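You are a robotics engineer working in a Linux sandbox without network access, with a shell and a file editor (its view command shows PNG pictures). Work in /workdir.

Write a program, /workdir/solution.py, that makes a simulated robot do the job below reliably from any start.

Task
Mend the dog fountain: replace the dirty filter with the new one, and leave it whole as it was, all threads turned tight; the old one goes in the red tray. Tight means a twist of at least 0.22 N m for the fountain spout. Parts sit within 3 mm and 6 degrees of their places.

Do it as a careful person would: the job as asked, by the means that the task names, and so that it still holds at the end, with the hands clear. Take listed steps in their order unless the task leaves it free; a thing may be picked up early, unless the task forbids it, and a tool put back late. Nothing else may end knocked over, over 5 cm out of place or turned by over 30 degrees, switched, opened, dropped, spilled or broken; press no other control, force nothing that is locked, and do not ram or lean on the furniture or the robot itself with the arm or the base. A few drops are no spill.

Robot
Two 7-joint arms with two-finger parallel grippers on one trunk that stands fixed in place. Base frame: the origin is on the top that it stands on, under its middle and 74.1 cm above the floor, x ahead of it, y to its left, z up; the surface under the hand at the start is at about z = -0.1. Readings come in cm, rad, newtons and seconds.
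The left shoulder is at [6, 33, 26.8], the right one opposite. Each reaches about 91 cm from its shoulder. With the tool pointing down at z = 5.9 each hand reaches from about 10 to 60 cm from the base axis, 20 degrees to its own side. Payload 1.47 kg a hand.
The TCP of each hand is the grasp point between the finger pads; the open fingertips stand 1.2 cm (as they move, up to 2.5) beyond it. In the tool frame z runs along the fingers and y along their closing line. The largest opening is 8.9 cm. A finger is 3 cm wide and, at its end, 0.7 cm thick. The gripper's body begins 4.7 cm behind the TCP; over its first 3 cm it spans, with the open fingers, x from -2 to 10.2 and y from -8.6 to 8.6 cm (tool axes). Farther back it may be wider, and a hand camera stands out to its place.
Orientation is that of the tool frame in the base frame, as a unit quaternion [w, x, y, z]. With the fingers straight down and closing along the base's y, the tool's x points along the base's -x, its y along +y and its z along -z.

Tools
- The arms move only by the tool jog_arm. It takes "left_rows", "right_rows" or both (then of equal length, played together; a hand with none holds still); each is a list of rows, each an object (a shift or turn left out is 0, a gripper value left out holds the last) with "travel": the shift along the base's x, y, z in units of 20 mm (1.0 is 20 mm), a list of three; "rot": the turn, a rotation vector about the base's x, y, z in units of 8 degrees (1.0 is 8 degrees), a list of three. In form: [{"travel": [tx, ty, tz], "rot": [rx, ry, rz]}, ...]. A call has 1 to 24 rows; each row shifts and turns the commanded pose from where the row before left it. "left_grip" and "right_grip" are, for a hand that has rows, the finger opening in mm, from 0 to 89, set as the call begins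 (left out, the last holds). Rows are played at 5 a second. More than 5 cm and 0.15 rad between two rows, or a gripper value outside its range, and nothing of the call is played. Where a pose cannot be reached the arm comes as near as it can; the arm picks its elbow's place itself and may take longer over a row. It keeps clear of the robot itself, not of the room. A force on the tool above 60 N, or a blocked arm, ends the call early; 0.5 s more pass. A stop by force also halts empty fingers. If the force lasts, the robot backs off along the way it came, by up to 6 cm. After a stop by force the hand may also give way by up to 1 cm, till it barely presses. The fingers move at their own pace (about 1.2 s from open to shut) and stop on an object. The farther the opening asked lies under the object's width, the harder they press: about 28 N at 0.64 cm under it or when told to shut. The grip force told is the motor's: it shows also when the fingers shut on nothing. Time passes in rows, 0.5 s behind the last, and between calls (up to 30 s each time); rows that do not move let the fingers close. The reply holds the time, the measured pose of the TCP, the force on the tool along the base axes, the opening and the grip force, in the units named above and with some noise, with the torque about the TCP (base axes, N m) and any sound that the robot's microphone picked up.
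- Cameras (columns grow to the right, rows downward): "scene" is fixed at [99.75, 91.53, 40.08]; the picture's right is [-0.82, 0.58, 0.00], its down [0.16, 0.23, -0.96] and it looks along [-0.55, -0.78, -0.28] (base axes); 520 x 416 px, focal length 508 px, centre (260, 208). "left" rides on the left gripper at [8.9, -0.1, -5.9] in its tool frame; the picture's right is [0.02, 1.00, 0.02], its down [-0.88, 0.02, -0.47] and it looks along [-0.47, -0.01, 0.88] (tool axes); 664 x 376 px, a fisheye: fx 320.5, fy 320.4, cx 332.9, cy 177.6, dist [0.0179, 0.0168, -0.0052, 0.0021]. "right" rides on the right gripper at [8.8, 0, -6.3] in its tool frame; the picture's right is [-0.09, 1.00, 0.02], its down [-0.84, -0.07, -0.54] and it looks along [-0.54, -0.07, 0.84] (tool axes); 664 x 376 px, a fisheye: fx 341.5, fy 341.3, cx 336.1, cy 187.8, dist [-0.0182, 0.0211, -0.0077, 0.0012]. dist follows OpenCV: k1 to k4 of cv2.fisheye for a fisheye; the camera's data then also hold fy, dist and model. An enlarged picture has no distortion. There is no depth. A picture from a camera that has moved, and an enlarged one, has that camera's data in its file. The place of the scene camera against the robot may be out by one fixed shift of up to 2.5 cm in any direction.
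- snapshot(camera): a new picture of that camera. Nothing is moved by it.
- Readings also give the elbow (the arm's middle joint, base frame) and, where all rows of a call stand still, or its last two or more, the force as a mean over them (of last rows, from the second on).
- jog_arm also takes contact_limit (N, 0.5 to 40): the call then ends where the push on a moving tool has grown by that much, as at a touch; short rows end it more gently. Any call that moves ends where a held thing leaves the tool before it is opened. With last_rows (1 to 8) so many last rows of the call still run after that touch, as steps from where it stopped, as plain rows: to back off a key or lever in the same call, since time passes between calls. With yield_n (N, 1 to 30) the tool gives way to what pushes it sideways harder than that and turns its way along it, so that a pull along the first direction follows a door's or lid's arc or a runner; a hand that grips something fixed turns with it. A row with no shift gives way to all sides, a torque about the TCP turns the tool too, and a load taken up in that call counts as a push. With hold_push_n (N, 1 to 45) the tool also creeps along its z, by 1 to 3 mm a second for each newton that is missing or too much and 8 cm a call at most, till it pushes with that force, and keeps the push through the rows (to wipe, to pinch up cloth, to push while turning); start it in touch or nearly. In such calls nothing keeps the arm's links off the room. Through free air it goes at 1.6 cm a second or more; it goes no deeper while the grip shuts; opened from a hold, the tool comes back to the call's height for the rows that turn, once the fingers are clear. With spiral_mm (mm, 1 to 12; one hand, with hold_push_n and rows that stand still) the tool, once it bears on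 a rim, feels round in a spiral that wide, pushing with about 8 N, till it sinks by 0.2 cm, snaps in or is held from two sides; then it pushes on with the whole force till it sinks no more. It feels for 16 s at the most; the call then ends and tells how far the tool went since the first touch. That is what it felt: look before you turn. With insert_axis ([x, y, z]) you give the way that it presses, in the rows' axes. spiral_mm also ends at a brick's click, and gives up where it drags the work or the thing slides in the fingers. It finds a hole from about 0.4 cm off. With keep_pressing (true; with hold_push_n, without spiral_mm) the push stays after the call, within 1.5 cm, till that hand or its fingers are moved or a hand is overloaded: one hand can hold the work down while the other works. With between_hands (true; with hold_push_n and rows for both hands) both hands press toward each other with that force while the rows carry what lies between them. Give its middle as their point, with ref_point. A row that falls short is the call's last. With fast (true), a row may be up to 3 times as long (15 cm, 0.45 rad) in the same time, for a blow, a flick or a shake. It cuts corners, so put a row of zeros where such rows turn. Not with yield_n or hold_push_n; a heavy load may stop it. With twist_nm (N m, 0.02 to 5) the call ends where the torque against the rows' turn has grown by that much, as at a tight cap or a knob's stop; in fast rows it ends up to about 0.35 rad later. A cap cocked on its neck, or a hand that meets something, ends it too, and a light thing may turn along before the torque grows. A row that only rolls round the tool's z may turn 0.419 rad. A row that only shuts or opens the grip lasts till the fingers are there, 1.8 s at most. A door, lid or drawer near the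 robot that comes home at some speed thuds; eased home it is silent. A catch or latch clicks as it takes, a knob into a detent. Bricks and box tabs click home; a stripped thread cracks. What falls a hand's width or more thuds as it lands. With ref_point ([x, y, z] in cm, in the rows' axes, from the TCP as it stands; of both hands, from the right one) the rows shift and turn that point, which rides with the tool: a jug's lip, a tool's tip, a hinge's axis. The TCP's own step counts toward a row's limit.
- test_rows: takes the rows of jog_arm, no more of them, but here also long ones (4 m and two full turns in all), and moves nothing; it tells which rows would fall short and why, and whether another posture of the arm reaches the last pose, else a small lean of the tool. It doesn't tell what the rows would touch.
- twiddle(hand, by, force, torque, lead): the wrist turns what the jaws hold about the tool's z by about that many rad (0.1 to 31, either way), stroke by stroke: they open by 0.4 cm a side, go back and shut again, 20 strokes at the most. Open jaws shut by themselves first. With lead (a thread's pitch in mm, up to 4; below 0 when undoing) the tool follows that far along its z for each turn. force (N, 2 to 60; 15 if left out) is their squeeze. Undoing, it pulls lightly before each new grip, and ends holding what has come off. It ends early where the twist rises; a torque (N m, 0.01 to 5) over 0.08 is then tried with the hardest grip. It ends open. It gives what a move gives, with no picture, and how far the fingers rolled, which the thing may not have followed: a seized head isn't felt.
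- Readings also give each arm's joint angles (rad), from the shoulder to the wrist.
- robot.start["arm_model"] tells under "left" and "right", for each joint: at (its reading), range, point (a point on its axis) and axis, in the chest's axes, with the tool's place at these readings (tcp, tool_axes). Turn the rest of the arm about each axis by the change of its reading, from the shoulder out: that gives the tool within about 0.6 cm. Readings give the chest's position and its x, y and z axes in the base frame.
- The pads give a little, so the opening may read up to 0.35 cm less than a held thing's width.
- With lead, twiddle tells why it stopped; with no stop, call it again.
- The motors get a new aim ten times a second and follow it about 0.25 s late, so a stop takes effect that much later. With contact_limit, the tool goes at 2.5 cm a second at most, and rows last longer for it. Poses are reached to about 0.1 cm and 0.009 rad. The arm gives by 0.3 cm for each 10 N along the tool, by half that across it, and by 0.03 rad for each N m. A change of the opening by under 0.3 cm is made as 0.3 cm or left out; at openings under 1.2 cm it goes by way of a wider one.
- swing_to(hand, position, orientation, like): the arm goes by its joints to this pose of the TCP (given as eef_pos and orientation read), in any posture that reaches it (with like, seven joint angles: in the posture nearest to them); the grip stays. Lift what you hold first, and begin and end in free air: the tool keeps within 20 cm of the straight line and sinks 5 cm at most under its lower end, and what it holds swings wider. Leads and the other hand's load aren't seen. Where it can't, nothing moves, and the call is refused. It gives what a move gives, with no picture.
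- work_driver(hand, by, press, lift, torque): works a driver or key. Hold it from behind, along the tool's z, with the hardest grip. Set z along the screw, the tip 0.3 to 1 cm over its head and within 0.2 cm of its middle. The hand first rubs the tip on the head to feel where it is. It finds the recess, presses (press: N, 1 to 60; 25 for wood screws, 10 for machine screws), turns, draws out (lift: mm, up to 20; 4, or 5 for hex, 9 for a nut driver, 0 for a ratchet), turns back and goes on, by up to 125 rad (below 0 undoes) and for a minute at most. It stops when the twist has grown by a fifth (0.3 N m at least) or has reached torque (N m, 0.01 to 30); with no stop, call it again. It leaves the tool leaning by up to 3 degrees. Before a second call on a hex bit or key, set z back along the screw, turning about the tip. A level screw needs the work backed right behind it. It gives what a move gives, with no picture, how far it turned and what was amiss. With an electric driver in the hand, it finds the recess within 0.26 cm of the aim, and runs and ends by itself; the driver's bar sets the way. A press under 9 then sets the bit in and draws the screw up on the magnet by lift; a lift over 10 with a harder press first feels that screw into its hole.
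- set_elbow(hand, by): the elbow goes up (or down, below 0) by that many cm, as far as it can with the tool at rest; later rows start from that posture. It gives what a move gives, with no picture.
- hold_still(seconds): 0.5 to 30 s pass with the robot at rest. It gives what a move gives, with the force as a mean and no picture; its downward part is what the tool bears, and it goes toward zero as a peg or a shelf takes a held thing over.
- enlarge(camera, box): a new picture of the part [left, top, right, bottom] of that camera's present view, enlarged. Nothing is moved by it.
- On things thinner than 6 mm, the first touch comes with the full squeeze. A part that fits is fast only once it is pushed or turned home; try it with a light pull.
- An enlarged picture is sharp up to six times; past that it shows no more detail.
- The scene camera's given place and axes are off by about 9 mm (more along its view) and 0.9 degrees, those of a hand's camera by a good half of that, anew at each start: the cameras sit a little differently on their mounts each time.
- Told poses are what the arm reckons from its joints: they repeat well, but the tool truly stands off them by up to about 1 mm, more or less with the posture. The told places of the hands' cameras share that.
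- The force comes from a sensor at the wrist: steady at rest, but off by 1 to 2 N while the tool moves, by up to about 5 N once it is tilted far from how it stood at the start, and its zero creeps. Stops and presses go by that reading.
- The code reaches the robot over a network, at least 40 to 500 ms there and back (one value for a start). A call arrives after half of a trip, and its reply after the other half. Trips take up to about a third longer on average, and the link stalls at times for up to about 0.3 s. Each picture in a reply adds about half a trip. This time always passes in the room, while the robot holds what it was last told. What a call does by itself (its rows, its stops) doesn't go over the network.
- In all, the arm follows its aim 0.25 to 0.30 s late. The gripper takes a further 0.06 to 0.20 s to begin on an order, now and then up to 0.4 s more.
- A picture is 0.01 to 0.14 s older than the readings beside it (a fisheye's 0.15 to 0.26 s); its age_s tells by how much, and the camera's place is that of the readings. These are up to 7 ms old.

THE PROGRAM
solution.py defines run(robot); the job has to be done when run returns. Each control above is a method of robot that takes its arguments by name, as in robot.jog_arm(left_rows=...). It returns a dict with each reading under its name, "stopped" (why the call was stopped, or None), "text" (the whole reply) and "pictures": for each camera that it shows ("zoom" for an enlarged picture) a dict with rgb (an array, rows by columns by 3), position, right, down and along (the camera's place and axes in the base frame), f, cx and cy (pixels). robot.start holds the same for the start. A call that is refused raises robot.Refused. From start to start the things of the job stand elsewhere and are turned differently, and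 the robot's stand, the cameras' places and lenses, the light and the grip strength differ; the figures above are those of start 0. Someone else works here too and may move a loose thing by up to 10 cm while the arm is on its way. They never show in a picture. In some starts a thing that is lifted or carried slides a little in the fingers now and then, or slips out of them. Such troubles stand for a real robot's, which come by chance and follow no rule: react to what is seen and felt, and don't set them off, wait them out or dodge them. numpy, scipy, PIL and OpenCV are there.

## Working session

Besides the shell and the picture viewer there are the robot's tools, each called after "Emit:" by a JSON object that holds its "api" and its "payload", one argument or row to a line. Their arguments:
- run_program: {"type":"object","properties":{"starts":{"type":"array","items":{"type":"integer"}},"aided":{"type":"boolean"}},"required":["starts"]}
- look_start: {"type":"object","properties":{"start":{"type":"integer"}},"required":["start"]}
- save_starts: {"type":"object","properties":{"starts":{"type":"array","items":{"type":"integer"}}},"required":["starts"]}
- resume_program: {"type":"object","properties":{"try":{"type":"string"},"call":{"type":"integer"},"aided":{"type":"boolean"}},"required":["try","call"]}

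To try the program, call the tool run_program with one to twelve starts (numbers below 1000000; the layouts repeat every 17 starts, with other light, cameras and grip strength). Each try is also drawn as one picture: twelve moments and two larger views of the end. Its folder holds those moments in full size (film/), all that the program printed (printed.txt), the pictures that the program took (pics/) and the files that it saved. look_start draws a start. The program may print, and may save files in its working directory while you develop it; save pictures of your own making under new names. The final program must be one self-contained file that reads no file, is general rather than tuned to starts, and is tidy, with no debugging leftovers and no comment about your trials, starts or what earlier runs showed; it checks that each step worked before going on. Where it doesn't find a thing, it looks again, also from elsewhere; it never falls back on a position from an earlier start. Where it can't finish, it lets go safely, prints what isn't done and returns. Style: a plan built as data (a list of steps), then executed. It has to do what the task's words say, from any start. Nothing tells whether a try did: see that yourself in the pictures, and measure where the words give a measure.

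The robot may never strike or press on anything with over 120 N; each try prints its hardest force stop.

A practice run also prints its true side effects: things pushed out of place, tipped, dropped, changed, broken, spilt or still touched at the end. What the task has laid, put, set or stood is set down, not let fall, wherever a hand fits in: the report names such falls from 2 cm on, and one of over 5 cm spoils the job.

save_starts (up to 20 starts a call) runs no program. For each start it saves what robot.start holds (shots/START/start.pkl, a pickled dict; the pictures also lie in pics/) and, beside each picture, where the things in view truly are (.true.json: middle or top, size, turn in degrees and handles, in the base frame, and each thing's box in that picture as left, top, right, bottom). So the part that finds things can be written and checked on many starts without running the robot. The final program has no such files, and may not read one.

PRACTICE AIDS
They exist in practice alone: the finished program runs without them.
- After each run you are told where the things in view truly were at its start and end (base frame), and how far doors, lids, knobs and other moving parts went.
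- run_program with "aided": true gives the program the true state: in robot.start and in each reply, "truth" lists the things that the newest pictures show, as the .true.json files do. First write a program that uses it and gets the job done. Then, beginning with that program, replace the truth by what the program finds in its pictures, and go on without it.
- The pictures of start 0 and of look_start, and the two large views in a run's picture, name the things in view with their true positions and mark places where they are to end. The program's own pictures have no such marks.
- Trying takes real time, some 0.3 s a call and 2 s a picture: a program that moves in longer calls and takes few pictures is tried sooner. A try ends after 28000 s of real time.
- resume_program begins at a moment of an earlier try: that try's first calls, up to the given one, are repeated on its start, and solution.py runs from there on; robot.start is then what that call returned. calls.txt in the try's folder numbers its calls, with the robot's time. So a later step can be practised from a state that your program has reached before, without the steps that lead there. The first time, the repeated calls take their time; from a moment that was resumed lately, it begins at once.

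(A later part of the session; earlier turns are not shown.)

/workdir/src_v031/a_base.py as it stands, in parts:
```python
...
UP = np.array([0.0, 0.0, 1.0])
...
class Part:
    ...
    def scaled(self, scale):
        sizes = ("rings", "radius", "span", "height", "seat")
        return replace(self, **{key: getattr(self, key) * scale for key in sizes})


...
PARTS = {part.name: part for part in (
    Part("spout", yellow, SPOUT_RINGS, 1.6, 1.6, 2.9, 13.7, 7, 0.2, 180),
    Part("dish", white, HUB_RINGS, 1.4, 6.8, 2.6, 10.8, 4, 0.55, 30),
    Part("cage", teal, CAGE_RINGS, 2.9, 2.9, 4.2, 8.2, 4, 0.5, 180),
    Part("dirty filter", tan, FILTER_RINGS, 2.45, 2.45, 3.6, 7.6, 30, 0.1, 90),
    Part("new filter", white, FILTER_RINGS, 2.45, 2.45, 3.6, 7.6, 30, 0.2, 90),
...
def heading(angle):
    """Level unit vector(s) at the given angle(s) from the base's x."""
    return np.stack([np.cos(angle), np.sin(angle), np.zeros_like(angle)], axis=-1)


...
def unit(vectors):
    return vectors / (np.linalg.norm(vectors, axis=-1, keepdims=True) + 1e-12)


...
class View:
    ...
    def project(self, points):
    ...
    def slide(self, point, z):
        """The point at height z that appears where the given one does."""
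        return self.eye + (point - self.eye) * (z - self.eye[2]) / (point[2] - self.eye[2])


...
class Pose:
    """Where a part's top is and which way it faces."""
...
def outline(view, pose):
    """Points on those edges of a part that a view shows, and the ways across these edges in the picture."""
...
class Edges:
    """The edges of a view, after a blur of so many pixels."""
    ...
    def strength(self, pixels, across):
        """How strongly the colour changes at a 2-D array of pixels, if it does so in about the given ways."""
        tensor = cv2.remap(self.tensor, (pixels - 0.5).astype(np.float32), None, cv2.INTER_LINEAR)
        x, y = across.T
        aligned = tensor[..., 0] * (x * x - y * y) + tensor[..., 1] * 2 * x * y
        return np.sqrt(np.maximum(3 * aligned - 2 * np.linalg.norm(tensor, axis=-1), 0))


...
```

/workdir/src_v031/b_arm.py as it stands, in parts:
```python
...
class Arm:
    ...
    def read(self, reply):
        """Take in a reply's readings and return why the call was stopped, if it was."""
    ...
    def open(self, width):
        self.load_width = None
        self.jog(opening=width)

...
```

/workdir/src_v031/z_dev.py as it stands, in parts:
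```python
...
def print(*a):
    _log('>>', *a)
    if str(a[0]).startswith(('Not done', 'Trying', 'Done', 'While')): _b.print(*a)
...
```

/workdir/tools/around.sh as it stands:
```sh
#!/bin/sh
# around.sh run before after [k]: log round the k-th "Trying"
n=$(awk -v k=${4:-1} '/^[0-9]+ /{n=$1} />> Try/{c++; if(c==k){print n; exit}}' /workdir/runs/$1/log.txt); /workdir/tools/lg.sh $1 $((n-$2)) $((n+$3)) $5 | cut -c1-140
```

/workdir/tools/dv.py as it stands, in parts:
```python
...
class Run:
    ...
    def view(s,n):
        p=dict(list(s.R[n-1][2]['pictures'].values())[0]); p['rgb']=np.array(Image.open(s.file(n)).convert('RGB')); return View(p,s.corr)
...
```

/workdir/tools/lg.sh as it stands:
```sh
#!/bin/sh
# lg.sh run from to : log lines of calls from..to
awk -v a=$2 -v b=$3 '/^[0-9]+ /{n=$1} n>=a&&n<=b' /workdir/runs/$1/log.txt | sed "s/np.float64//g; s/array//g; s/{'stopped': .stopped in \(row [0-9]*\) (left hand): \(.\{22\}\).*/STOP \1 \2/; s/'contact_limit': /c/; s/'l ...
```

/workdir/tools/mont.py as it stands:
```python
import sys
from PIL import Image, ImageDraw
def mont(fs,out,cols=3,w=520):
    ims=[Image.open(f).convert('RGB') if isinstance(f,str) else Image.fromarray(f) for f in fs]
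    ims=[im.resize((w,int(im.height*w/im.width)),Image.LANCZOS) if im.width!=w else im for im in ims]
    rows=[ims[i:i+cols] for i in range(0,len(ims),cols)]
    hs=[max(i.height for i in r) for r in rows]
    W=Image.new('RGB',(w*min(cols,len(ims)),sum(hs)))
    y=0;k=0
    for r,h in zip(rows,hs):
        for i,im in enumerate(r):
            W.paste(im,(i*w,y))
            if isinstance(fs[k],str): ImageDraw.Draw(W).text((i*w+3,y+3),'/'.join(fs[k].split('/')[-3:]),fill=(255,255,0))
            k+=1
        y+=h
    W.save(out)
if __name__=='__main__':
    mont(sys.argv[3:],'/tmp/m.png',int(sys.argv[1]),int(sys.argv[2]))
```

Emit:
{"api": "run_program", "payload": {
  "starts": [200,201,202,203,204,205,206,207,208,209,210,211]
}}

```text
start 200: the program ran to its end; ended at 719 s after 333 calls; force stops 0; side effects: none; picture: runs/031_start200/film.png
truly, at the start (base frame, cm): fountain bowl middle [53.5, 14.8, 5.8], turned 173.0 degrees; new filter middle [86.9, -4.5, 1.8], turned 41.0 degrees; filter cage middle [53.5, 14.8, 5.5], turned 173.0 degrees; drinking dish middle [53.5, 14.8, 8.7], turned 173.0 degrees; fountain spout middle [53.5, 14.8, 11.3], turned -102.0 degrees; dirty filter middle [53.5, 14.8, 5.2], turned 173.0 degrees; fountain scrap top [19.8, 13.8, 0.2], turned 151.0 degrees; dog fountain leaflet middle [52.8, -12.4, 13.0], turned 173.0 degrees; red tray middle [19.8, 13.8, 1.5], turned 151.0 degrees
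truly, at the end (base frame, cm): fountain bowl middle [53.8, 14.1, 5.8], turned 167.0 degrees; new filter middle [53.8, 14.1, 5.2], turned -20.0 degrees; filter cage middle [53.8, 14.0, 5.5], turned 171.0 degrees; drinking dish middle [53.8, 14.0, 8.7], turned 171.0 degrees; fountain spout middle [53.8, 14.1, 11.3], turned 60.0 degrees; dirty filter middle [20.0, 13.7, 1.8], turned 85.0 degrees; fountain scrap top [19.8, 13.8, 0.2], turned 151.0 degrees; dog fountain leaflet middle [52.8, -12.4, 13.0], turned 173.0 degrees; yellow t-shirt middle [55.5, -38.0, 2.9], its own corners (two of the hem, then the upper outer ends) [[56.1, -30.1, -0.1], [56.0, -37.4, -0.1], [45.0, -41.5, -0.1], [63.9, -33.7, -0.1]], the middle of its top edge [52.1, -46.0, 0.3], 20% lying open
Done: the new filter is in, the spout is tight and the old filter is in the red tray.

start 201: the program ran to its end; ended at 576 s after 318 calls; force stops 0; side effects: none; picture: runs/031_start201/film.png
truly, at the start (base frame, cm): fountain bowl middle [42.2, 23.9, 5.0], turned 173.0 degrees; new filter middle [73.8, 26.7, 1.1], turned 76.0 degrees; filter cage middle [42.2, 23.9, 4.8], turned 173.0 degrees; drinking dish middle [42.2, 23.9, 7.9], turned 173.0 degrees; fountain spout middle [42.2, 23.9, 10.6], turned -40.0 degrees; dirty filter middle [42.2, 23.9, 4.5], turned 173.0 degrees; fountain scrap top [10.6, 16.4, -0.6], turned -150.0 degrees; dog fountain leaflet middle [47.7, -1.8, 12.3], turned -171.0 degrees; yellow t-shirt middle [58.2, -23.1, 2.2], its own corners (two of the hem, then the upper outer ends) [[56.4, -15.4, -0.8], [58.5, -22.3, -0.8], [49.4, -29.6, -0.9], [64.8, -16.4, -0.9]], the middle of its top edge [57.5, -31.7, -0.5], 20% lying open
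truly, at the end (base frame, cm): fountain bowl middle [42.0, 23.3, 5.0], turned 173.0 degrees; new filter middle [42.0, 23.3, 4.5], turned -148.0 degrees; filter cage middle [42.0, 23.4, 4.7], turned 173.0 degrees; drinking dish middle [42.0, 23.4, 7.9], turned 173.0 degrees; fountain spout middle [42.0, 23.3, 10.5], turned 97.0 degrees; dirty filter middle [10.8, 16.3, 1.1], turned 42.0 degrees; fountain scrap top [10.6, 16.4, -0.6], turned -150.0 degrees; dog fountain leaflet middle [47.7, -1.8, 12.3], turned -171.0 degrees
Done: the new filter is in, the spout is tight and the old filter is in the red tray.

start 202: the program ran to its end; ended at 674 s after 330 calls; force stops 0; side effects: none; picture: runs/031_start202/film.png
truly, at the start (base frame, cm): fountain bowl middle [49.4, 14.4, 5.3], turned 165.0 degrees; new filter middle [83.4, 7.5, 1.2], turned 147.0 degrees; filter cage middle [49.4, 14.4, 5.0], turned 165.0 degrees; drinking dish middle [49.4, 14.4, 8.3], turned 165.0 degrees; fountain spout middle [49.4, 14.4, 11.0], turned -97.0 degrees; dirty filter middle [49.4, 14.4, 4.7], turned 165.0 degrees; fountain scrap top [17.2, 8.9, -0.5], turned -129.0 degrees; dog fountain leaflet middle [48.8, -13.9, 12.3], turned -178.0 degrees; red tray middle [17.2, 8.9, 0.9], turned -129.0 degrees
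truly, at the end (base frame, cm): fountain bowl middle [49.3, 14.0, 5.3], turned 167.0 degrees; new filter middle [49.3, 14.0, 4.7], turned 94.0 degrees; filter cage middle [49.3, 14.0, 5.0], turned 37.0 degrees; drinking dish middle [49.3, 14.0, 8.3], turned 37.0 degrees; fountain spout middle [49.3, 14.0, 10.9], turned 44.0 degrees; dirty filter middle [17.1, 8.9, 1.2], turned 69.0 degrees; fountain scrap top [17.2, 8.9, -0.5], turned -129.0 degrees; dog fountain leaflet middle [48.8, -13.9, 12.3], turned -178.0 degrees
Trying to fit the dish: the fingers don't get round the dish
Done: the new filter is in, the spout is tight and the old filter is in the red tray.

start 203: the program ran to its end; ended at 669 s after 359 calls; force stops 0; side effects: none; picture: runs/031_start203/film.png
truly, at the start (base frame, cm): fountain bowl middle [52.1, 27.0, 6.3], turned 152.0 degrees; new filter middle [83.6, 12.6, 2.1], turned 77.0 degrees; filter cage middle [52.1, 27.0, 6.0], turned 152.0 degrees; drinking dish middle [52.1, 27.0, 9.4], turned 152.0 degrees; fountain spout middle [52.1, 27.0, 12.3], turned 31.0 degrees; dirty filter middle [52.1, 27.0, 5.7], turned 152.0 degrees; fountain scrap top [16.3, 15.4, 0.3], turned -166.0 degrees; dog fountain leaflet middle [52.0, -2.9, 13.1], turned -179.0 degrees; red tray middle [16.3, 15.4, 1.7], turned -166.0 degrees
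truly, at the end (base frame, cm): fountain bowl middle [52.3, 27.0, 6.3], turned 152.0 degrees; new filter middle [52.3, 27.0, 5.7], turned 43.0 degrees; filter cage middle [52.3, 27.0, 6.0], turned 153.0 degrees; drinking dish middle [52.3, 27.0, 9.4], turned 157.0 degrees; fountain spout middle [52.3, 27.0, 12.2], turned 60.0 degrees; dirty filter middle [16.2, 15.6, 2.1], turned 28.0 degrees; fountain scrap top [16.3, 15.4, 0.3], turned -166.0 degrees; dog fountain leaflet middle [52.0, -2.9, 13.1], turned -179.0 degrees
Done: the new filter is in, the spout is tight and the old filter is in the red tray.

start 204: the program ran to its end; ended at 672 s after 325 calls; force stops 0; side effects: none; picture: runs/031_start204/film.png
truly, at the start (base frame, cm): fountain bowl middle [57.9, 28.4, 5.9], turned -166.0 degrees; new filter middle [83.3, 19.3, 2.0], turned -120.0 degrees; filter cage middle [57.9, 28.4, 5.7], turned -166.0 degrees; drinking dish middle [57.9, 28.4, 8.9], turned -166.0 degrees; fountain spout middle [57.9, 28.4, 11.7], turned -113.0 degrees; dirty filter middle [57.9, 28.4, 5.4], turned -166.0 degrees; fountain scrap top [17.2, 13.4, 0.3], turned -168.0 degrees; dog fountain leaflet middle [54.2, 1.8, 13.2], turned -171.0 degrees; yellow t-shirt middle [61.5, -24.2, 3.1], its own corners (two of the hem, then the upper outer ends) [[60.5, -16.3, 0.1], [61.8, -23.4, 0.1], [51.9, -29.6, 0.0], [68.8, -18.3, 0.0]], the middle of its top edge [59.7, -32.6, 0.4], 20% lying open; red tray middle [17.2, 13.4, 1.6], turned -168.0 degrees
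truly, at the end (base frame, cm): fountain bowl middle [58.0, 28.1, 5.9], turned -166.0 degrees; new filter middle [58.0, 28.1, 5.4], turned -149.0 degrees; filter cage middle [58.0, 28.1, 5.7], turned -169.0 degrees; drinking dish middle [58.0, 28.1, 8.9], turned -169.0 degrees; fountain spout middle [58.0, 28.1, 11.4], turned 137.0 degrees; dirty filter middle [17.4, 13.5, 2.0], turned 66.0 degrees; fountain scrap top [17.2, 13.4, 0.3], turned -168.0 degrees; dog fountain leaflet middle [54.2, 1.8, 13.2], turned -171.0 degrees
Done: the new filter is in, the spout is tight and the old filter is in the red tray.

start 205: the program ran to its end; ended at 791 s after 422 calls; force stops 0; side effects: none; picture: runs/031_start205/film.png
truly, at the start (base frame, cm): fountain bowl middle [43.9, 20.5, 6.4], turned 149.0 degrees; new filter middle [72.4, -5.5, 1.9], turned 113.0 degrees; filter cage middle [43.9, 20.5, 6.1], turned 149.0 degrees; drinking dish middle [43.9, 20.5, 9.7], turned 149.0 degrees; fountain spout middle [43.9, 20.5, 12.9], turned 81.0 degrees; dirty filter middle [43.9, 20.5, 5.8], turned 149.0 degrees; dog fountain leaflet middle [33.3, -10.0, 12.8], turned 169.0 degrees
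truly, at the end (base frame, cm): fountain bowl middle [43.0, 20.9, 6.4], turned 155.0 degrees; new filter middle [43.0, 20.9, 5.8], turned 77.0 degrees; filter cage middle [43.1, 20.9, 6.1], turned 149.0 degrees; drinking dish middle [43.0, 21.0, 9.7], turned 150.0 degrees; fountain spout middle [43.0, 20.9, 12.7], turned 47.0 degrees; dirty filter middle [9.2, 14.1, 1.9], turned 18.0 degrees; fountain scrap top [9.2, 13.8, -0.1], turned -176.0 degrees; yellow t-shirt middle [41.3, -33.8, 2.7], its own corners (two of the hem, then the upper outer ends) [[42.5, -25.9, -0.3], [41.8, -33.2, -0.3], [30.7, -36.5, -0.4], [50.0, -30.0, -0.4]], the middle of its top edge [37.4, -41.5, 0.0], 20% lying open; dog fountain leaflet middle [33.3, -10.0, 12.8], turned 169.0 degrees
Trying to fit the new filter: the left fingers stopped at 0.0 cm, not at 5.3
Done: the new filter is in, the spout is tight and the old filter is in the red tray.

start 206: the program ran to its end; ended at 717 s after 340 calls; force stops 0; side effects: none; picture: runs/031_start206/film.png
truly, at the start (base frame, cm): fountain bowl middle [45.6, 24.5, 5.9], turned -167.0 degrees; new filter middle [81.6, 3.0, 1.9], turned 139.0 degrees; filter cage middle [45.6, 24.5, 5.6], turned -167.0 degrees; drinking dish middle [45.6, 24.5, 8.9], turned -167.0 degrees; fountain spout middle [45.6, 24.5, 11.5], turned -167.0 degrees; dirty filter middle [45.6, 24.5, 5.3], turned -167.0 degrees; fountain scrap top [17.7, 9.3, 0.2], turned -177.0 degrees; dog fountain leaflet middle [48.5, -7.3, 13.0], turned -178.0 degrees; yellow t-shirt middle [56.2, -31.4, 3.0], its own corners (two of the hem, then the upper outer ends) [[55.5, -23.5, -0.1], [56.5, -30.7, -0.1], [46.4, -36.6, -0.1], [63.7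, -25.7, -0.1]], the middle of its top edge [54.1, -39.8, 0.3], 20% lying open; red tray middle [17.7, 9.3, 1.6], turned -177.0 degrees
truly, at the end (base frame, cm): fountain bowl middle [45.9, 24.3, 5.9], turned -165.0 degrees; filter cage middle [46.0, 24.3, 5.6], turned -166.0 degrees; drinking dish middle [46.0, 24.3, 8.9], turned -167.0 degrees; fountain spout middle [45.9, 24.3, 11.5], turned 149.0 degrees; dirty filter middle [17.8, 9.0, 1.9], turned 57.0 degrees; fountain scrap top [17.7, 9.3, 0.2], turned -177.0 degrees; dog fountain leaflet middle [48.5, -7.3, 13.0], turned -178.0 degrees; yellow t-shirt middle [56.2, -31.4, 3.0], its own corners (two of the hem, then the upper outer ends) [[55.5, -23.5, -0.1], [56.5, -30.7, -0.1], [46.4, -36.6, -0.1], [63.7, -25.7, -0.1]], the middle of its top edge [54.1, -39.8, 0.3], 20% lying open
Done: the new filter is in, the spout is tight and the old filter is in the red tray.

start 207: the program ran to its end; ended at 693 s after 344 calls; force stops 0; side effects: none; picture: runs/031_start207/film.png
truly, at the start (base frame, cm): fountain bowl middle [45.9, 24.9, 5.9], turned 132.0 degrees; new filter middle [78.1, -2.7, 1.8], turned -19.0 degrees; filter cage middle [45.9, 24.9, 5.6], turned 132.0 degrees; drinking dish middle [45.9, 24.9, 8.9], turned 132.0 degrees; fountain spout middle [45.9, 24.9, 11.7], turned 6.0 degrees; dirty filter middle [45.9, 24.9, 5.3], turned 132.0 degrees; fountain scrap top [10.3, 13.0, 0.0], turned 167.0 degrees; dog fountain leaflet middle [43.6, -15.2, 12.9], turned 169.0 degrees; red tray middle [10.3, 13.0, 1.3], turned 167.0 degrees
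truly, at the end (base frame, cm): fountain bowl middle [46.0, 24.7, 5.9], turned 133.0 degrees; new filter middle [46.0, 24.7, 5.3], turned -48.0 degrees; filter cage middle [46.1, 24.7, 5.6], turned 132.0 degrees; drinking dish middle [46.1, 24.7, 8.9], turned 132.0 degrees; fountain spout middle [46.0, 24.7, 11.6], turned 54.0 degrees; dirty filter middle [10.4, 13.0, 1.8], turned -26.0 degrees; fountain scrap top [10.3, 13.0, 0.0], turned 167.0 degrees; dog fountain leaflet middle [43.6, -15.2, 12.9], turned 169.0 degrees; yellow t-shirt middle [48.5, -37.3, 2.8], its own corners (two of the hem, then the upper outer ends) [[49.3, -29.5, -0.3], [49.0, -36.7, -0.3], [37.9, -40.6, -0.3], [57.0, -33.2, -0.3]], the middle of its top edge [44.9, -45.2, 0.1], 20% lying open
Trying to fit the spout: the left fingers stopped at 0.0 cm, not at 3.1
Done: the new filter is in, the spout is tight and the old filter is in the red tray.

start 208: the program ran to its end; ended at 762 s after 395 calls; force stops 0; side effects: none; picture: runs/031_start208/film.png
truly, at the start (base frame, cm): fountain bowl middle [49.5, 21.1, 5.8], turned 172.0 degrees; new filter middle [83.9, 10.2, 1.3], turned 125.0 degrees; filter cage middle [49.5, 21.1, 5.5], turned 172.0 degrees; drinking dish middle [49.5, 21.1, 9.1], turned 172.0 degrees; fountain spout middle [49.5, 21.1, 12.1], turned 43.0 degrees; dirty filter middle [49.5, 21.1, 5.2], turned 172.0 degrees; fountain scrap top [27.9, 15.0, -0.5], turned -151.0 degrees; dog fountain leaflet middle [49.1, -9.4, 12.3], turned 173.0 degrees; red tray middle [27.9, 15.0, 0.9], turned -151.0 degrees; yellow t-shirt middle [53.2, -32.0, 2.2], its own corners (two of the hem, then the upper outer ends) [[53.9, -24.1, -0.8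], [53.7, -31.4, -0.8], [42.7, -35.4, -0.8], [61.6, -27.7, -0.8]], the middle of its top edge [49.7, -39.9, -0.4], 20% lying open
truly, at the end (base frame, cm): fountain bowl middle [49.0, 20.8, 5.8], turned 174.0 degrees; new filter middle [49.0, 20.8, 5.2], turned 79.0 degrees; filter cage middle [49.1, 20.8, 5.5], turned 167.0 degrees; drinking dish middle [49.0, 20.8, 9.1], turned 177.0 degrees; fountain spout middle [49.0, 20.8, 12.0], turned 91.0 degrees; dirty filter middle [27.9, 15.2, 1.4], turned 74.0 degrees; fountain scrap top [28.0, 15.0, -0.5], turned -151.0 degrees; red tray middle [28.0, 15.0, 0.9], turned -151.0 degrees; yellow t-shirt middle [53.2, -32.0, 2.2], its own corners (two of the hem, then the upper outer ends) [[53.9, -24.1, -0.8], [53.7, -31.4, -0.8], [42.7, -35.4, -0.8], [61.6, -27.7, -0.8]], the middle of its top edge [49.7, -39.9, -0.4], 20% lying open; dog fountain leaflet middle [49.1, -9.4, 12.3], turned 173.0 degrees
Done: the new filter is in, the spout is tight and the old filter is in the red tray.

start 209: the program ran to its end; ended at 812 s after 376 calls; force stops 0; side effects: none; picture: runs/031_start209/film.png
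truly, at the start (base frame, cm): fountain bowl middle [53.7, 23.5, 6.6], turned 160.0 degrees; new filter middle [81.8, 10.0, 2.2], turned 150.0 degrees; filter cage middle [53.7, 23.5, 6.3], turned 160.0 degrees; drinking dish middle [53.7, 23.5, 9.8], turned 160.0 degrees; fountain spout middle [53.7, 23.5, 12.7], turned 160.0 degrees; dirty filter middle [53.7, 23.5, 6.0], turned 160.0 degrees; fountain scrap top [17.9, 14.0, 0.4], turned 161.0 degrees; dog fountain leaflet middle [46.1, -8.2, 13.2], turned 175.0 degrees; red tray middle [17.9, 14.0, 1.6], turned 161.0 degrees; yellow t-shirt middle [55.6, -30.4, 3.2], its own corners (two of the hem, then the upper outer ends) [[55.9, -22.5, 0.1], [56.1, -29.7, 0.1], [45.4, -34.4, 0.1], [63.8, -25.6, 0.1]], the middle of its top edge [52.6, -38.5, 0.5], 20% lying open
truly, at the end (base frame, cm): fountain bowl middle [55.7, 23.6, 6.6], turned 158.0 degrees; new filter middle [55.7, 23.6, 6.0], turned 118.0 degrees; filter cage middle [55.7, 23.6, 6.3], turned 158.0 degrees; drinking dish middle [55.7, 23.6, 9.8], turned 152.0 degrees; fountain spout middle [55.7, 23.6, 12.7], turned 60.0 degrees; dirty filter middle [17.7, 14.1, 2.2], turned 92.0 degrees; fountain scrap top [17.9, 14.0, 0.4], turned 161.0 degrees; dog fountain leaflet middle [46.1, -8.2, 13.2], turned 175.0 degrees; yellow t-shirt middle [55.6, -30.4, 3.2], its own corners (two of the hem, then the upper outer ends) [[55.9, -22.5, 0.1], [56.1, -29.7, 0.1], [45.4, -34.4, 0.1], [63.8, -25.6, 0.1]], the middle of its top edge [52.6, -38.5, 0.5], 20% lying open
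Done: the new filter is in, the spout is tight and the old filter is in the red tray.

start 210: the program ran to its end; ended at 813 s after 400 calls; force stops 0; side effects: none; picture: runs/031_start210/film.png
truly, at the start (base frame, cm): fountain bowl middle [49.9, 18.2, 6.8], turned 130.0 degrees; new filter middle [86.8, 1.9, 2.2], turned 102.0 degrees; filter cage middle [49.9, 18.2, 6.4], turned 130.0 degrees; drinking dish middle [49.9, 18.2, 10.1], turned 130.0 degrees; fountain spout middle [49.9, 18.2, 13.0], turned 130.0 degrees; dirty filter middle [49.9, 18.2, 6.1], turned 130.0 degrees; fountain scrap top [14.1, 11.0, 0.4], turned 172.0 degrees; dog fountain leaflet middle [52.0, -12.7, 13.2], turned 177.0 degrees; red tray middle [14.1, 11.0, 1.8], turned 172.0 degrees; yellow t-shirt middle [57.9, -37.1, 3.1], its own corners (two of the hem, then the upper outer ends) [[57.6, -29.2, 0.1], [58.3, -36.4, 0.1], [47.9, -41.7, 0.0], [65.7, -31.8, 0.0]], the middle of its top edge [55.4, -45.4, 0.4], 20% lying open
truly, at the end (base frame, cm): fountain bowl middle [49.7, 17.3, 6.8], turned 127.0 degrees; new filter middle [49.7, 17.3, 6.1], turned 27.0 degrees; filter cage middle [49.8, 17.3, 6.4], turned 124.0 degrees; drinking dish middle [49.6, 17.3, 10.0], turned 127.0 degrees; fountain spout middle [49.7, 17.3, 13.0], turned 108.0 degrees; dirty filter middle [14.1, 11.0, 2.3], turned -7.0 degrees; fountain scrap top [14.1, 11.0, 0.4], turned 172.0 degrees; dog fountain leaflet middle [52.0, -12.7, 13.2], turned 177.0 degrees
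Done: the new filter is in, the spout is tight and the old filter is in the red tray.

start 211: the program ran to its end; ended at 637 s after 321 calls; force stops 0; side effects: none; picture: runs/031_start211/film.png
truly, at the start (base frame, cm): fountain bowl middle [51.1, 14.8, 5.6], turned 137.0 degrees; new filter middle [78.1, 2.8, 1.7], turned -60.0 degrees; filter cage middle [51.1, 14.8, 5.3], turned 137.0 degrees; drinking dish middle [51.1, 14.8, 8.5], turned 137.0 degrees; fountain spout middle [51.1, 14.8, 11.2], turned 64.0 degrees; dirty filter middle [51.1, 14.8, 5.0], turned 137.0 degrees; fountain scrap top [16.8, 18.2, 0.0], turned -174.0 degrees; dog fountain leaflet middle [32.9, -13.8, 12.9], turned 168.0 degrees; red tray middle [16.8, 18.2, 1.3], turned -174.0 degrees
truly, at the end (base frame, cm): fountain bowl middle [52.0, 13.9, 5.6], turned 135.0 degrees; new filter middle [52.0, 13.9, 5.0], turned -90.0 degrees; filter cage middle [52.0, 14.0, 5.3], turned 136.0 degrees; drinking dish middle [52.0, 14.0, 8.5], turned 136.0 degrees; fountain spout middle [52.0, 13.9, 11.0], turned 72.0 degrees; dirty filter middle [17.0, 18.5, 1.7], turned 16.0 degrees; fountain scrap top [16.8, 18.2, 0.0], turned -174.0 degrees; dog fountain leaflet middle [32.9, -13.8, 12.9], turned 168.0 degrees; yellow t-shirt middle [44.1, -38.8, 2.8], its own corners (two of the hem, then the upper outer ends) [[45.5, -31.0, -0.2], [44.7, -38.2, -0.2], [33.4, -41.3, -0.3], [52.9, -35.3, -0.3]], the middle of its top edge [40.0, -46.5, 0.1], 20% lying open
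Done: the new filter is in, the spout is tight and the old filter is in the red tray.
```

```bash
cd /workdir; tools/around.sh 031_start202 8 22 1
```

```text
184 372.7 jog l  [49.12 14.24 20.32] F [-0.2 0.6 -0.1] w 4.48 
185 376.0 jog l  [74.24 23.65 32.18] F [-0.4 -0.2 -0.2] w 4.48 
186 snapshot {'camera': 'left'}
187 enlarge {'camera': 'left'}
>> fit dish 9 guess [66.68 25.51  4.45] sup 0.71 [65.88 25.62  3.05] [ 0.39 -0.12  0.91]
    == pick_up
188 380.4 jog l  [65.82 25.56 20.38] F [0.1 0.3 0.5] w 4.48 
189 382.2 jog l {g43.04} [65.92 25.66 11.84] F [-0.3 0.5 0.3] w 4.48 
190 enlarge {'camera': 'left'}
>> fit dish 1 guess [65.88 25.62  3.05] sup 0.61 [65.53 25.69  3.29] [ 0.5  -0.19  0.84]
191 384.3 jog l  [65.5 25.69 10.12] F [-0.1 0.0 0.2] w 4.48 
192 387.4 jog l {c5} [65.56 25.69 5.9] F [-0.3 0.7 2.2] w 3.37 STOP row 11 the force on the tool 
>> Trying to fit the dish: the fingers don't get round the dish
== recover
193 389.0 jog l {g45.7} [65.55 25.68 5.79] F [-0.1 -0.7 1.3] w 4.59 
194 394.6 jog l {c8} [65.55 25.71 17.56] F [0.0 0.0 0.3] w 4.59 
195 396.6 jog l {c8} [65.52 25.7 20.55] F [-0.2 0.3 0.3] w 4.59 
  == free_bowl
  == raise_hands
196 398.0 jog r  [37.0 -33.0 42.97] F [-0.2 -0.1 -0.1] w 2.48 
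197 399.1 swi r  [37.0 -33.0 42.97] F [-0.3 -0.2 -0.1] w 2.48 
198 401.5 jog l  [65.55 25.7 37.96] F [-0.1 0.0 0.7] w 4.59 
199 403.9 swi l  [46.6 22.63 37.95] F [0.0 0.0 0.3] w 4.59 
== fit dish
  == take dish
    == put_down
    == find_part dish
200 407.1 jog l  [72.96 23.78 30.9] F [-0.3 0.2 0.3] w 4.59 
201 snapshot {'camera': 'left'}
202 enlarge {'camera': 'left'}
>> fit dish 9 guess [66.38 25.52  3.05] sup 0.71 [67.14 25.21  4.34] [-0.01  0.    1.  ]
    == pick_up
203 413.8 jog l  [67.27 25.16 20.38] F [0.1 0.2 0.5] w 4.59 
204 415.7 jog l {g43.04} [67.07 25.27 13.16] F [0.1 0.3 0.4] w 4.33 
205 enlarge {'camera': 'left'}
>> fit dish 1 guess [67.14 25.21  4.34] sup 0.87 [67.23 25.28  4.37] [-0.02 -0.    1.  ]
206 417.8 jog l  [67.24 25.22 11.13] F [-0.3 0.3 0.4] w 4.33 
207 420.6 jog l {c5} [67.26 25.33 6.02] F [0.0 0.5 0.3] w 4.33 
208 422.0 jog l  [67.23 25.31 6.28] F [-0.2 0.2 0.3] w 4.33 
209 423.9 jog l {g0.0} [67.24 25.31 6.27] F [0.2 0.3 0.2] w 2.66 
210 425.5 jog l  [67.23 25.33 10.26] F [-0.3 0.2 -1.4] w 2.66 
  == put_on_stem
    == find_bowl
211 427.7 jog l  [67.22 25.31 24.24] F [0.0 0.2 -1.6] w 2.66 
212 432.7 jog l  [51.69 12.6 24.59] F [0.1 0.1 -1.7] w 2.66 
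213 snapshot {'camera': 'left'}
   foot [49.25 14.23 -0.91] scale 0.966 corr 
214 434.8 jog l  [49.15 14.14 20.71] F [0.0 0.0 -1.8] w 2.66 
    == check_grip
```

View /workdir/runs/031_start202/film.png

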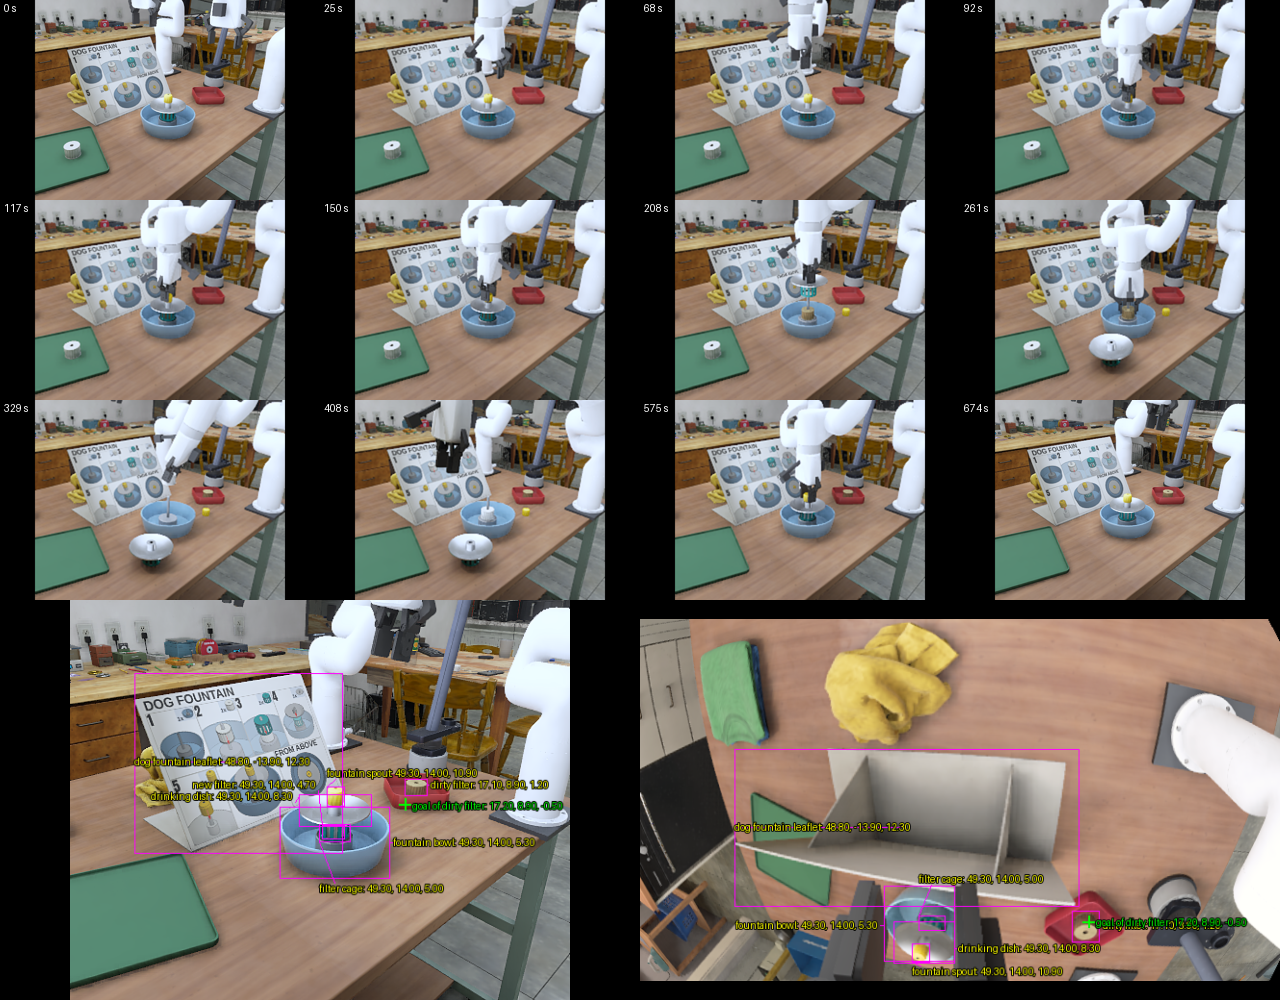

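```bash
cd /workdir && cat > /tmp/v.py <<'E'
exec(open('tools/dv.py').read())
r=Run('031_start202'); part=PARTS['dish'].scaled(r.scale)
ims=[]
for n,mid,ax in ((187,[65.88,25.62,3.05],[.39,-.12,.91]),(190,[65.53,25.69,3.29],[.5,-.19,.84]),(202,[67.14,25.21,4.34],[0,0,1]),(205,[67.23,25.28,4.37],[0,0,1])):
    v=r.view(n); ax=unit(np.array(ax,float)); p=Pose(part,np.array(mid)+ax*part.height/2,ax)
    im=v.picture['rgb'].copy()
    for q in v.project(outline(v,p)[0]): cv2.circle(im,tuple(int(x) for x in q),2,(255,0,0),-1)
    ims.append(cv2.resize(im,(380,380)))
Image.fromarray(np.hstack(ims)).save('/tmp/a.png')
E
python3 /tmp/v.py; grep -h ">> fit dish" runs/031_*/log.txt | cut -c1-120
```

```text
>> fit dish 1 guess [35.47 24.01 11.06] sup 0.82 [35.63 24.02 11.24] [0. 0. 1.]
>> fit dish 9 guess [35.38 24.25  5.11] sup 0.79 [35.65 24.01  5.07] [-0.01  0.    1.  ]
>> fit dish 1 guess [35.65 24.01  5.07] sup 0.91 [35.56 24.    5.  ] [-0.01 -0.    1.  ]
>> fit dish 1 guess [53.84 13.99 19.03] sup 0.72 [54.11 13.94 19.15] [-0.01  0.    1.  ]
>> fit dish 1 guess [55.03 39.83 10.28] sup 0.92 [55.05 39.85 10.3 ] [0.01 0.01 1.  ]
>> fit dish 9 guess [54.74 39.67  4.31] sup 0.85 [55.36 39.74  4.78] [-0.  0.  1.]
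>> fit dish 1 guess [55.36 39.74  4.78] sup 0.81 [54.97 39.79  4.31] [-0.  0.  1.]
>> fit dish 1 guess [42.11 23.47 18.28] sup 0.92 [42.27 23.43 18.29] [ 0. -0.  1.]
>> fit dish 1 guess [66.92 25.3  10.41] sup 0.93 [67.09 25.37 10.53] [0.01 0.   1.  ]
>> fit dish 9 guess [66.68 25.51  4.45] sup 0.71 [65.88 25.62  3.05] [ 0.39 -0.12  0.91]
>> fit dish 1 guess [65.88 25.62  3.05] sup 0.61 [65.53 25.69  3.29] [ 0.5  -0.19  0.84]
>> fit dish 9 guess [66.38 25.52  3.05] sup 0.71 [67.14 25.21  4.34] [-0.01  0.    1.  ]
>> fit dish 1 guess [67.14 25.21  4.34] sup 0.87 [67.23 25.28  4.37] [-0.02 -0.    1.  ]
>> fit dish 1 guess [49.16 14.17 18.81] sup 0.90 [49.19 14.17 18.85] [-0.01 -0.    1.  ]
>> fit dish 1 guess [30.82 29.09 11.54] sup 0.80 [30.91 28.98 11.58] [ 0.   -0.01  1.  ]
>> fit dish 9 guess [30.64 29.25  1.36] sup 0.75 [30.96 29.03  1.34] [-0. -0.  1.]
>> fit dish 1 guess [30.96 29.03  1.34] sup 0.91 [30.99 29.01  1.29] [-0.01 -0.    1.  ]
>> fit dish 1 guess [52.01 27.11 16.17] sup 0.83 [52.13 27.03 16.2 ] [ 0.01 -0.01  1.  ]
>> fit dish 1 guess [37.92 26.36 11.23] sup 0.90 [37.98 26.31 11.23] [ 0.   -0.01  1.  ]
>> fit dish 9 guess [37.62 26.5   5.15] sup 0.83 [38.03 26.31  5.29] [-0.  0.  1.]
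>> fit dish 1 guess [38.03 26.31  5.29] sup 0.87 [37.95 26.34  5.14] [-0.   -0.01  1.  ]
>> fit dish 1 guess [57.68 28.49 19.21] sup 0.87 [57.64 28.56 19.12] [0. 0. 1.]
>> fit dish 1 guess [66.32 23.77 11.41] sup 0.88 [66.38 23.69 11.32] [ 0.01 -0.01  1.  ]
>> fit dish 9 guess [65.95 23.92  0.96] sup 0.85 [66.3  23.83  0.79] [-0.   -0.01  1.  ]
>> fit dish 1 guess [66.3  23.83  0.79] sup 0.88 [66.42 23.74  0.9 ] [-0. -0.  1.]
>> fit dish 1 guess [43.26 20.88 16.78] sup 0.89 [43.31 20.84 16.8 ] [ 0.   -0.01  1.  ]
>> fit dish 1 guess [66.01 26.48 11.11] sup 0.90 [66.12 26.43 11.25] [-0. -0.  1.]
>> fit dish 9 guess [65.72 26.36  5.27] sup 0.74 [66.05 26.22  5.22] [-0.01  0.    1.  ]
>> fit dish 1 guess [66.05 26.22  5.22] sup 0.93 [66.03 26.24  5.23] [-0.01  0.    1.  ]
>> fit dish 1 guess [45.75 24.52 19.37] sup 0.88 [45.69 24.53 19.28] [ 0.01 -0.01  1.  ]
>> fit dish 1 guess [62.65 12.43 11.12] sup 0.89 [62.69 12.34 11.11] [-0.01 -0.    1.  ]
>> fit dish 9 guess [62.37 12.66  5.04] sup 0.73 [62.01 12.58  4.3 ] [ 0.29 -0.1   0.95]
>> fit dish 1 guess [62.01 12.58  4.3 ] sup 0.75 [62.72 12.37  5.02] [-0.  0.  1.]
>> fit dish 1 guess [45.86 24.9  19.62] sup 0.88 [45.89 24.9  19.62] [ 0. -0.  1.]
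>> fit dish 1 guess [71.03 25.78 10.99] sup 0.93 [71.18 25.76 11.04] [0.   0.01 1.  ]
>> fit dish 9 guess [70.69 25.86  0.53] sup 0.76 [71.07 25.68  0.59] [-0.  0.  1.]
>> fit dish 1 guess [71.07 25.68  0.59] sup 0.87 [71.1  25.75  0.57] [-0.    0.01  1.  ]
>> fit dish 1 guess [48.97 20.84 15.95] sup 0.90 [49.1  20.81 15.97] [0.01 0.   1.  ]
>> fit dish 1 guess [32.11 27.59 11.64] sup 0.87 [32.18 27.51 11.8 ] [ 0.01 -0.02  1.  ]
>> fit dish 9 guess [32.   28.05  1.48] sup 0.81 [32.19 27.71  1.39] [-0.  0.  1.]
>> fit dish 1 guess [32.19 27.71  1.39] sup 0.82 [32.2  27.58  1.39] [-0. -0.  1.]
>> fit dish 1 guess [55.44 23.7  16.68] sup 0.88 [55.54 23.6  16.16] [-0. -0.  1.]
>> fit dish 1 guess [28.16 25.03 11.78] sup 0.86 [28.12 25.08 11.78] [ 0. -0.  1.]
>> fit dish 9 guess [27.97 25.35  1.3 ] sup 0.86 [28.22 24.92  1.33] [-0.01  0.    1.  ]
>> fit dish 1 guess [28.22 24.92  1.33] sup 0.88 [28.21 24.94  1.32] [-0.  0.  1.]
>> fit dish 1 guess [49.81 17.46 16.93] sup 0.88 [49.79 17.52 16.92] [ 0.01 -0.    1.  ]
>> fit dish 1 guess [33.09 24.85 10.69] sup 0.83 [33.14 24.84 10.75] [-0.   -0.01  1.  ]
>> fit dish 9 guess [32.93 24.9   4.72] sup 0.81 [33.24 24.78  4.67] [-0.01  0.    1.  ]
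>> fit dish 1 guess [33.24 24.78  4.67] sup 0.86 [33.1  24.85  4.65] [-0.01 -0.    1.  ]
>> fit dish 1 guess [51.6  14.37 18.54] sup 0.81 [51.57 14.29 18.59] [ 0.01 -0.01  1.  ]
```

View /tmp/a.png

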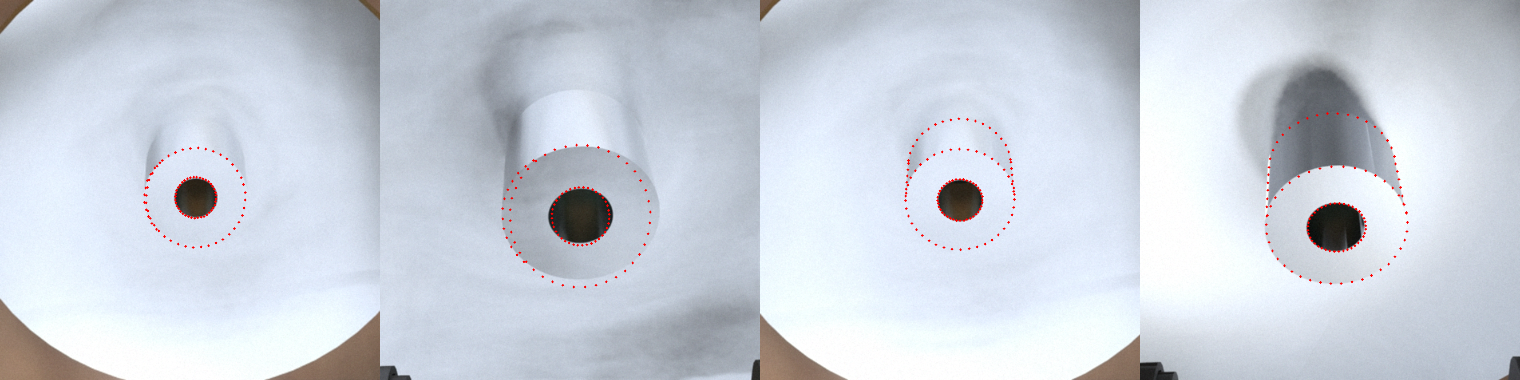

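```bash
cd /workdir && cat > /tmp/v.py <<'E'
exec(open('tools/dv.py').read())
for s in range(200,212):
    r=Run(f'031_start{s}'); part=PARTS['dish'].scaled(r.scale)
    F=[];n=0
    for l in r.log.splitlines():
        m=re.match(r'(\d+) ',l)
        if m: n=int(m[1])
        m=re.match(r'>> fit dish (\d+) guess \[.*?\] sup (\S+) \[(.*?)\]',l)
        if m: F.append((n,int(m[1]),np.array(m[3].split(),float)))
    i=max(k for k,f in enumerate(F) if f[1]>1); v=r.view(F[i][0]); top=F[i+1][2]+part.height/2*UP
    top=v.slide(F[i][2]+part.height/2*UP,top[2]) if s!=207 else top
    e=Edges(v,1.5); sp=heading(np.linspace(0,2*np.pi,200,endpoint=False)); best=[]
    for rad in np.arange(6.4,7.2,0.02):
        for d in np.arange(0.6,2.0,0.04):
            pts=top+r.scale*(rad*sp-d*UP); px=v.project(pts); ins=np.all((px>3)&(px<np.array(v.picture['rgb'].shape[1::-1])-3),axis=-1)
            if ins.sum()<5: continue
            ac=unit(v.project(pts+0.01*np.cross(UP,sp))-px)[ins]@[[0,1],[-1,0]]
            best.append((e.strength(px[ins][None],ac).sum(),rad,d,ins.sum()))
    print(s,r.scale,v.picture['rgb'].shape,np.round(max(best),2) if best else None)
E
python3 /tmp/v.py
```

```text
200 0.938 (664, 664, 3) [182.84   6.68   1.12  83.  ]
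201 0.931 (664, 664, 3) [205.64   6.84   1.32  80.  ]
202 0.966 (664, 664, 3) [68.55  6.7   1.08 27.  ]
203 1.003 (664, 664, 3) [92.34  6.72  1.16 43.  ]
204 0.934 (664, 664, 3) [187.77   6.72   1.12  85.  ]
205 1.078 (664, 664, 3) [62.63  6.8   1.32 21.  ]
206 0.956 (664, 664, 3) [143.53   6.7    1.16  55.  ]
207 0.979 (664, 664, 3) [63.29  6.78  1.12 29.  ]
208 1.05 (664, 664, 3) [52.14  6.46  0.6  19.  ]
209 1.041 (664, 664, 3) [79.17  6.68  1.12 33.  ]
210 1.064 (664, 664, 3) [65.14  6.6   1.   36.  ]
211 0.925 (664, 664, 3) [173.8    6.7    1.16  83.  ]
```

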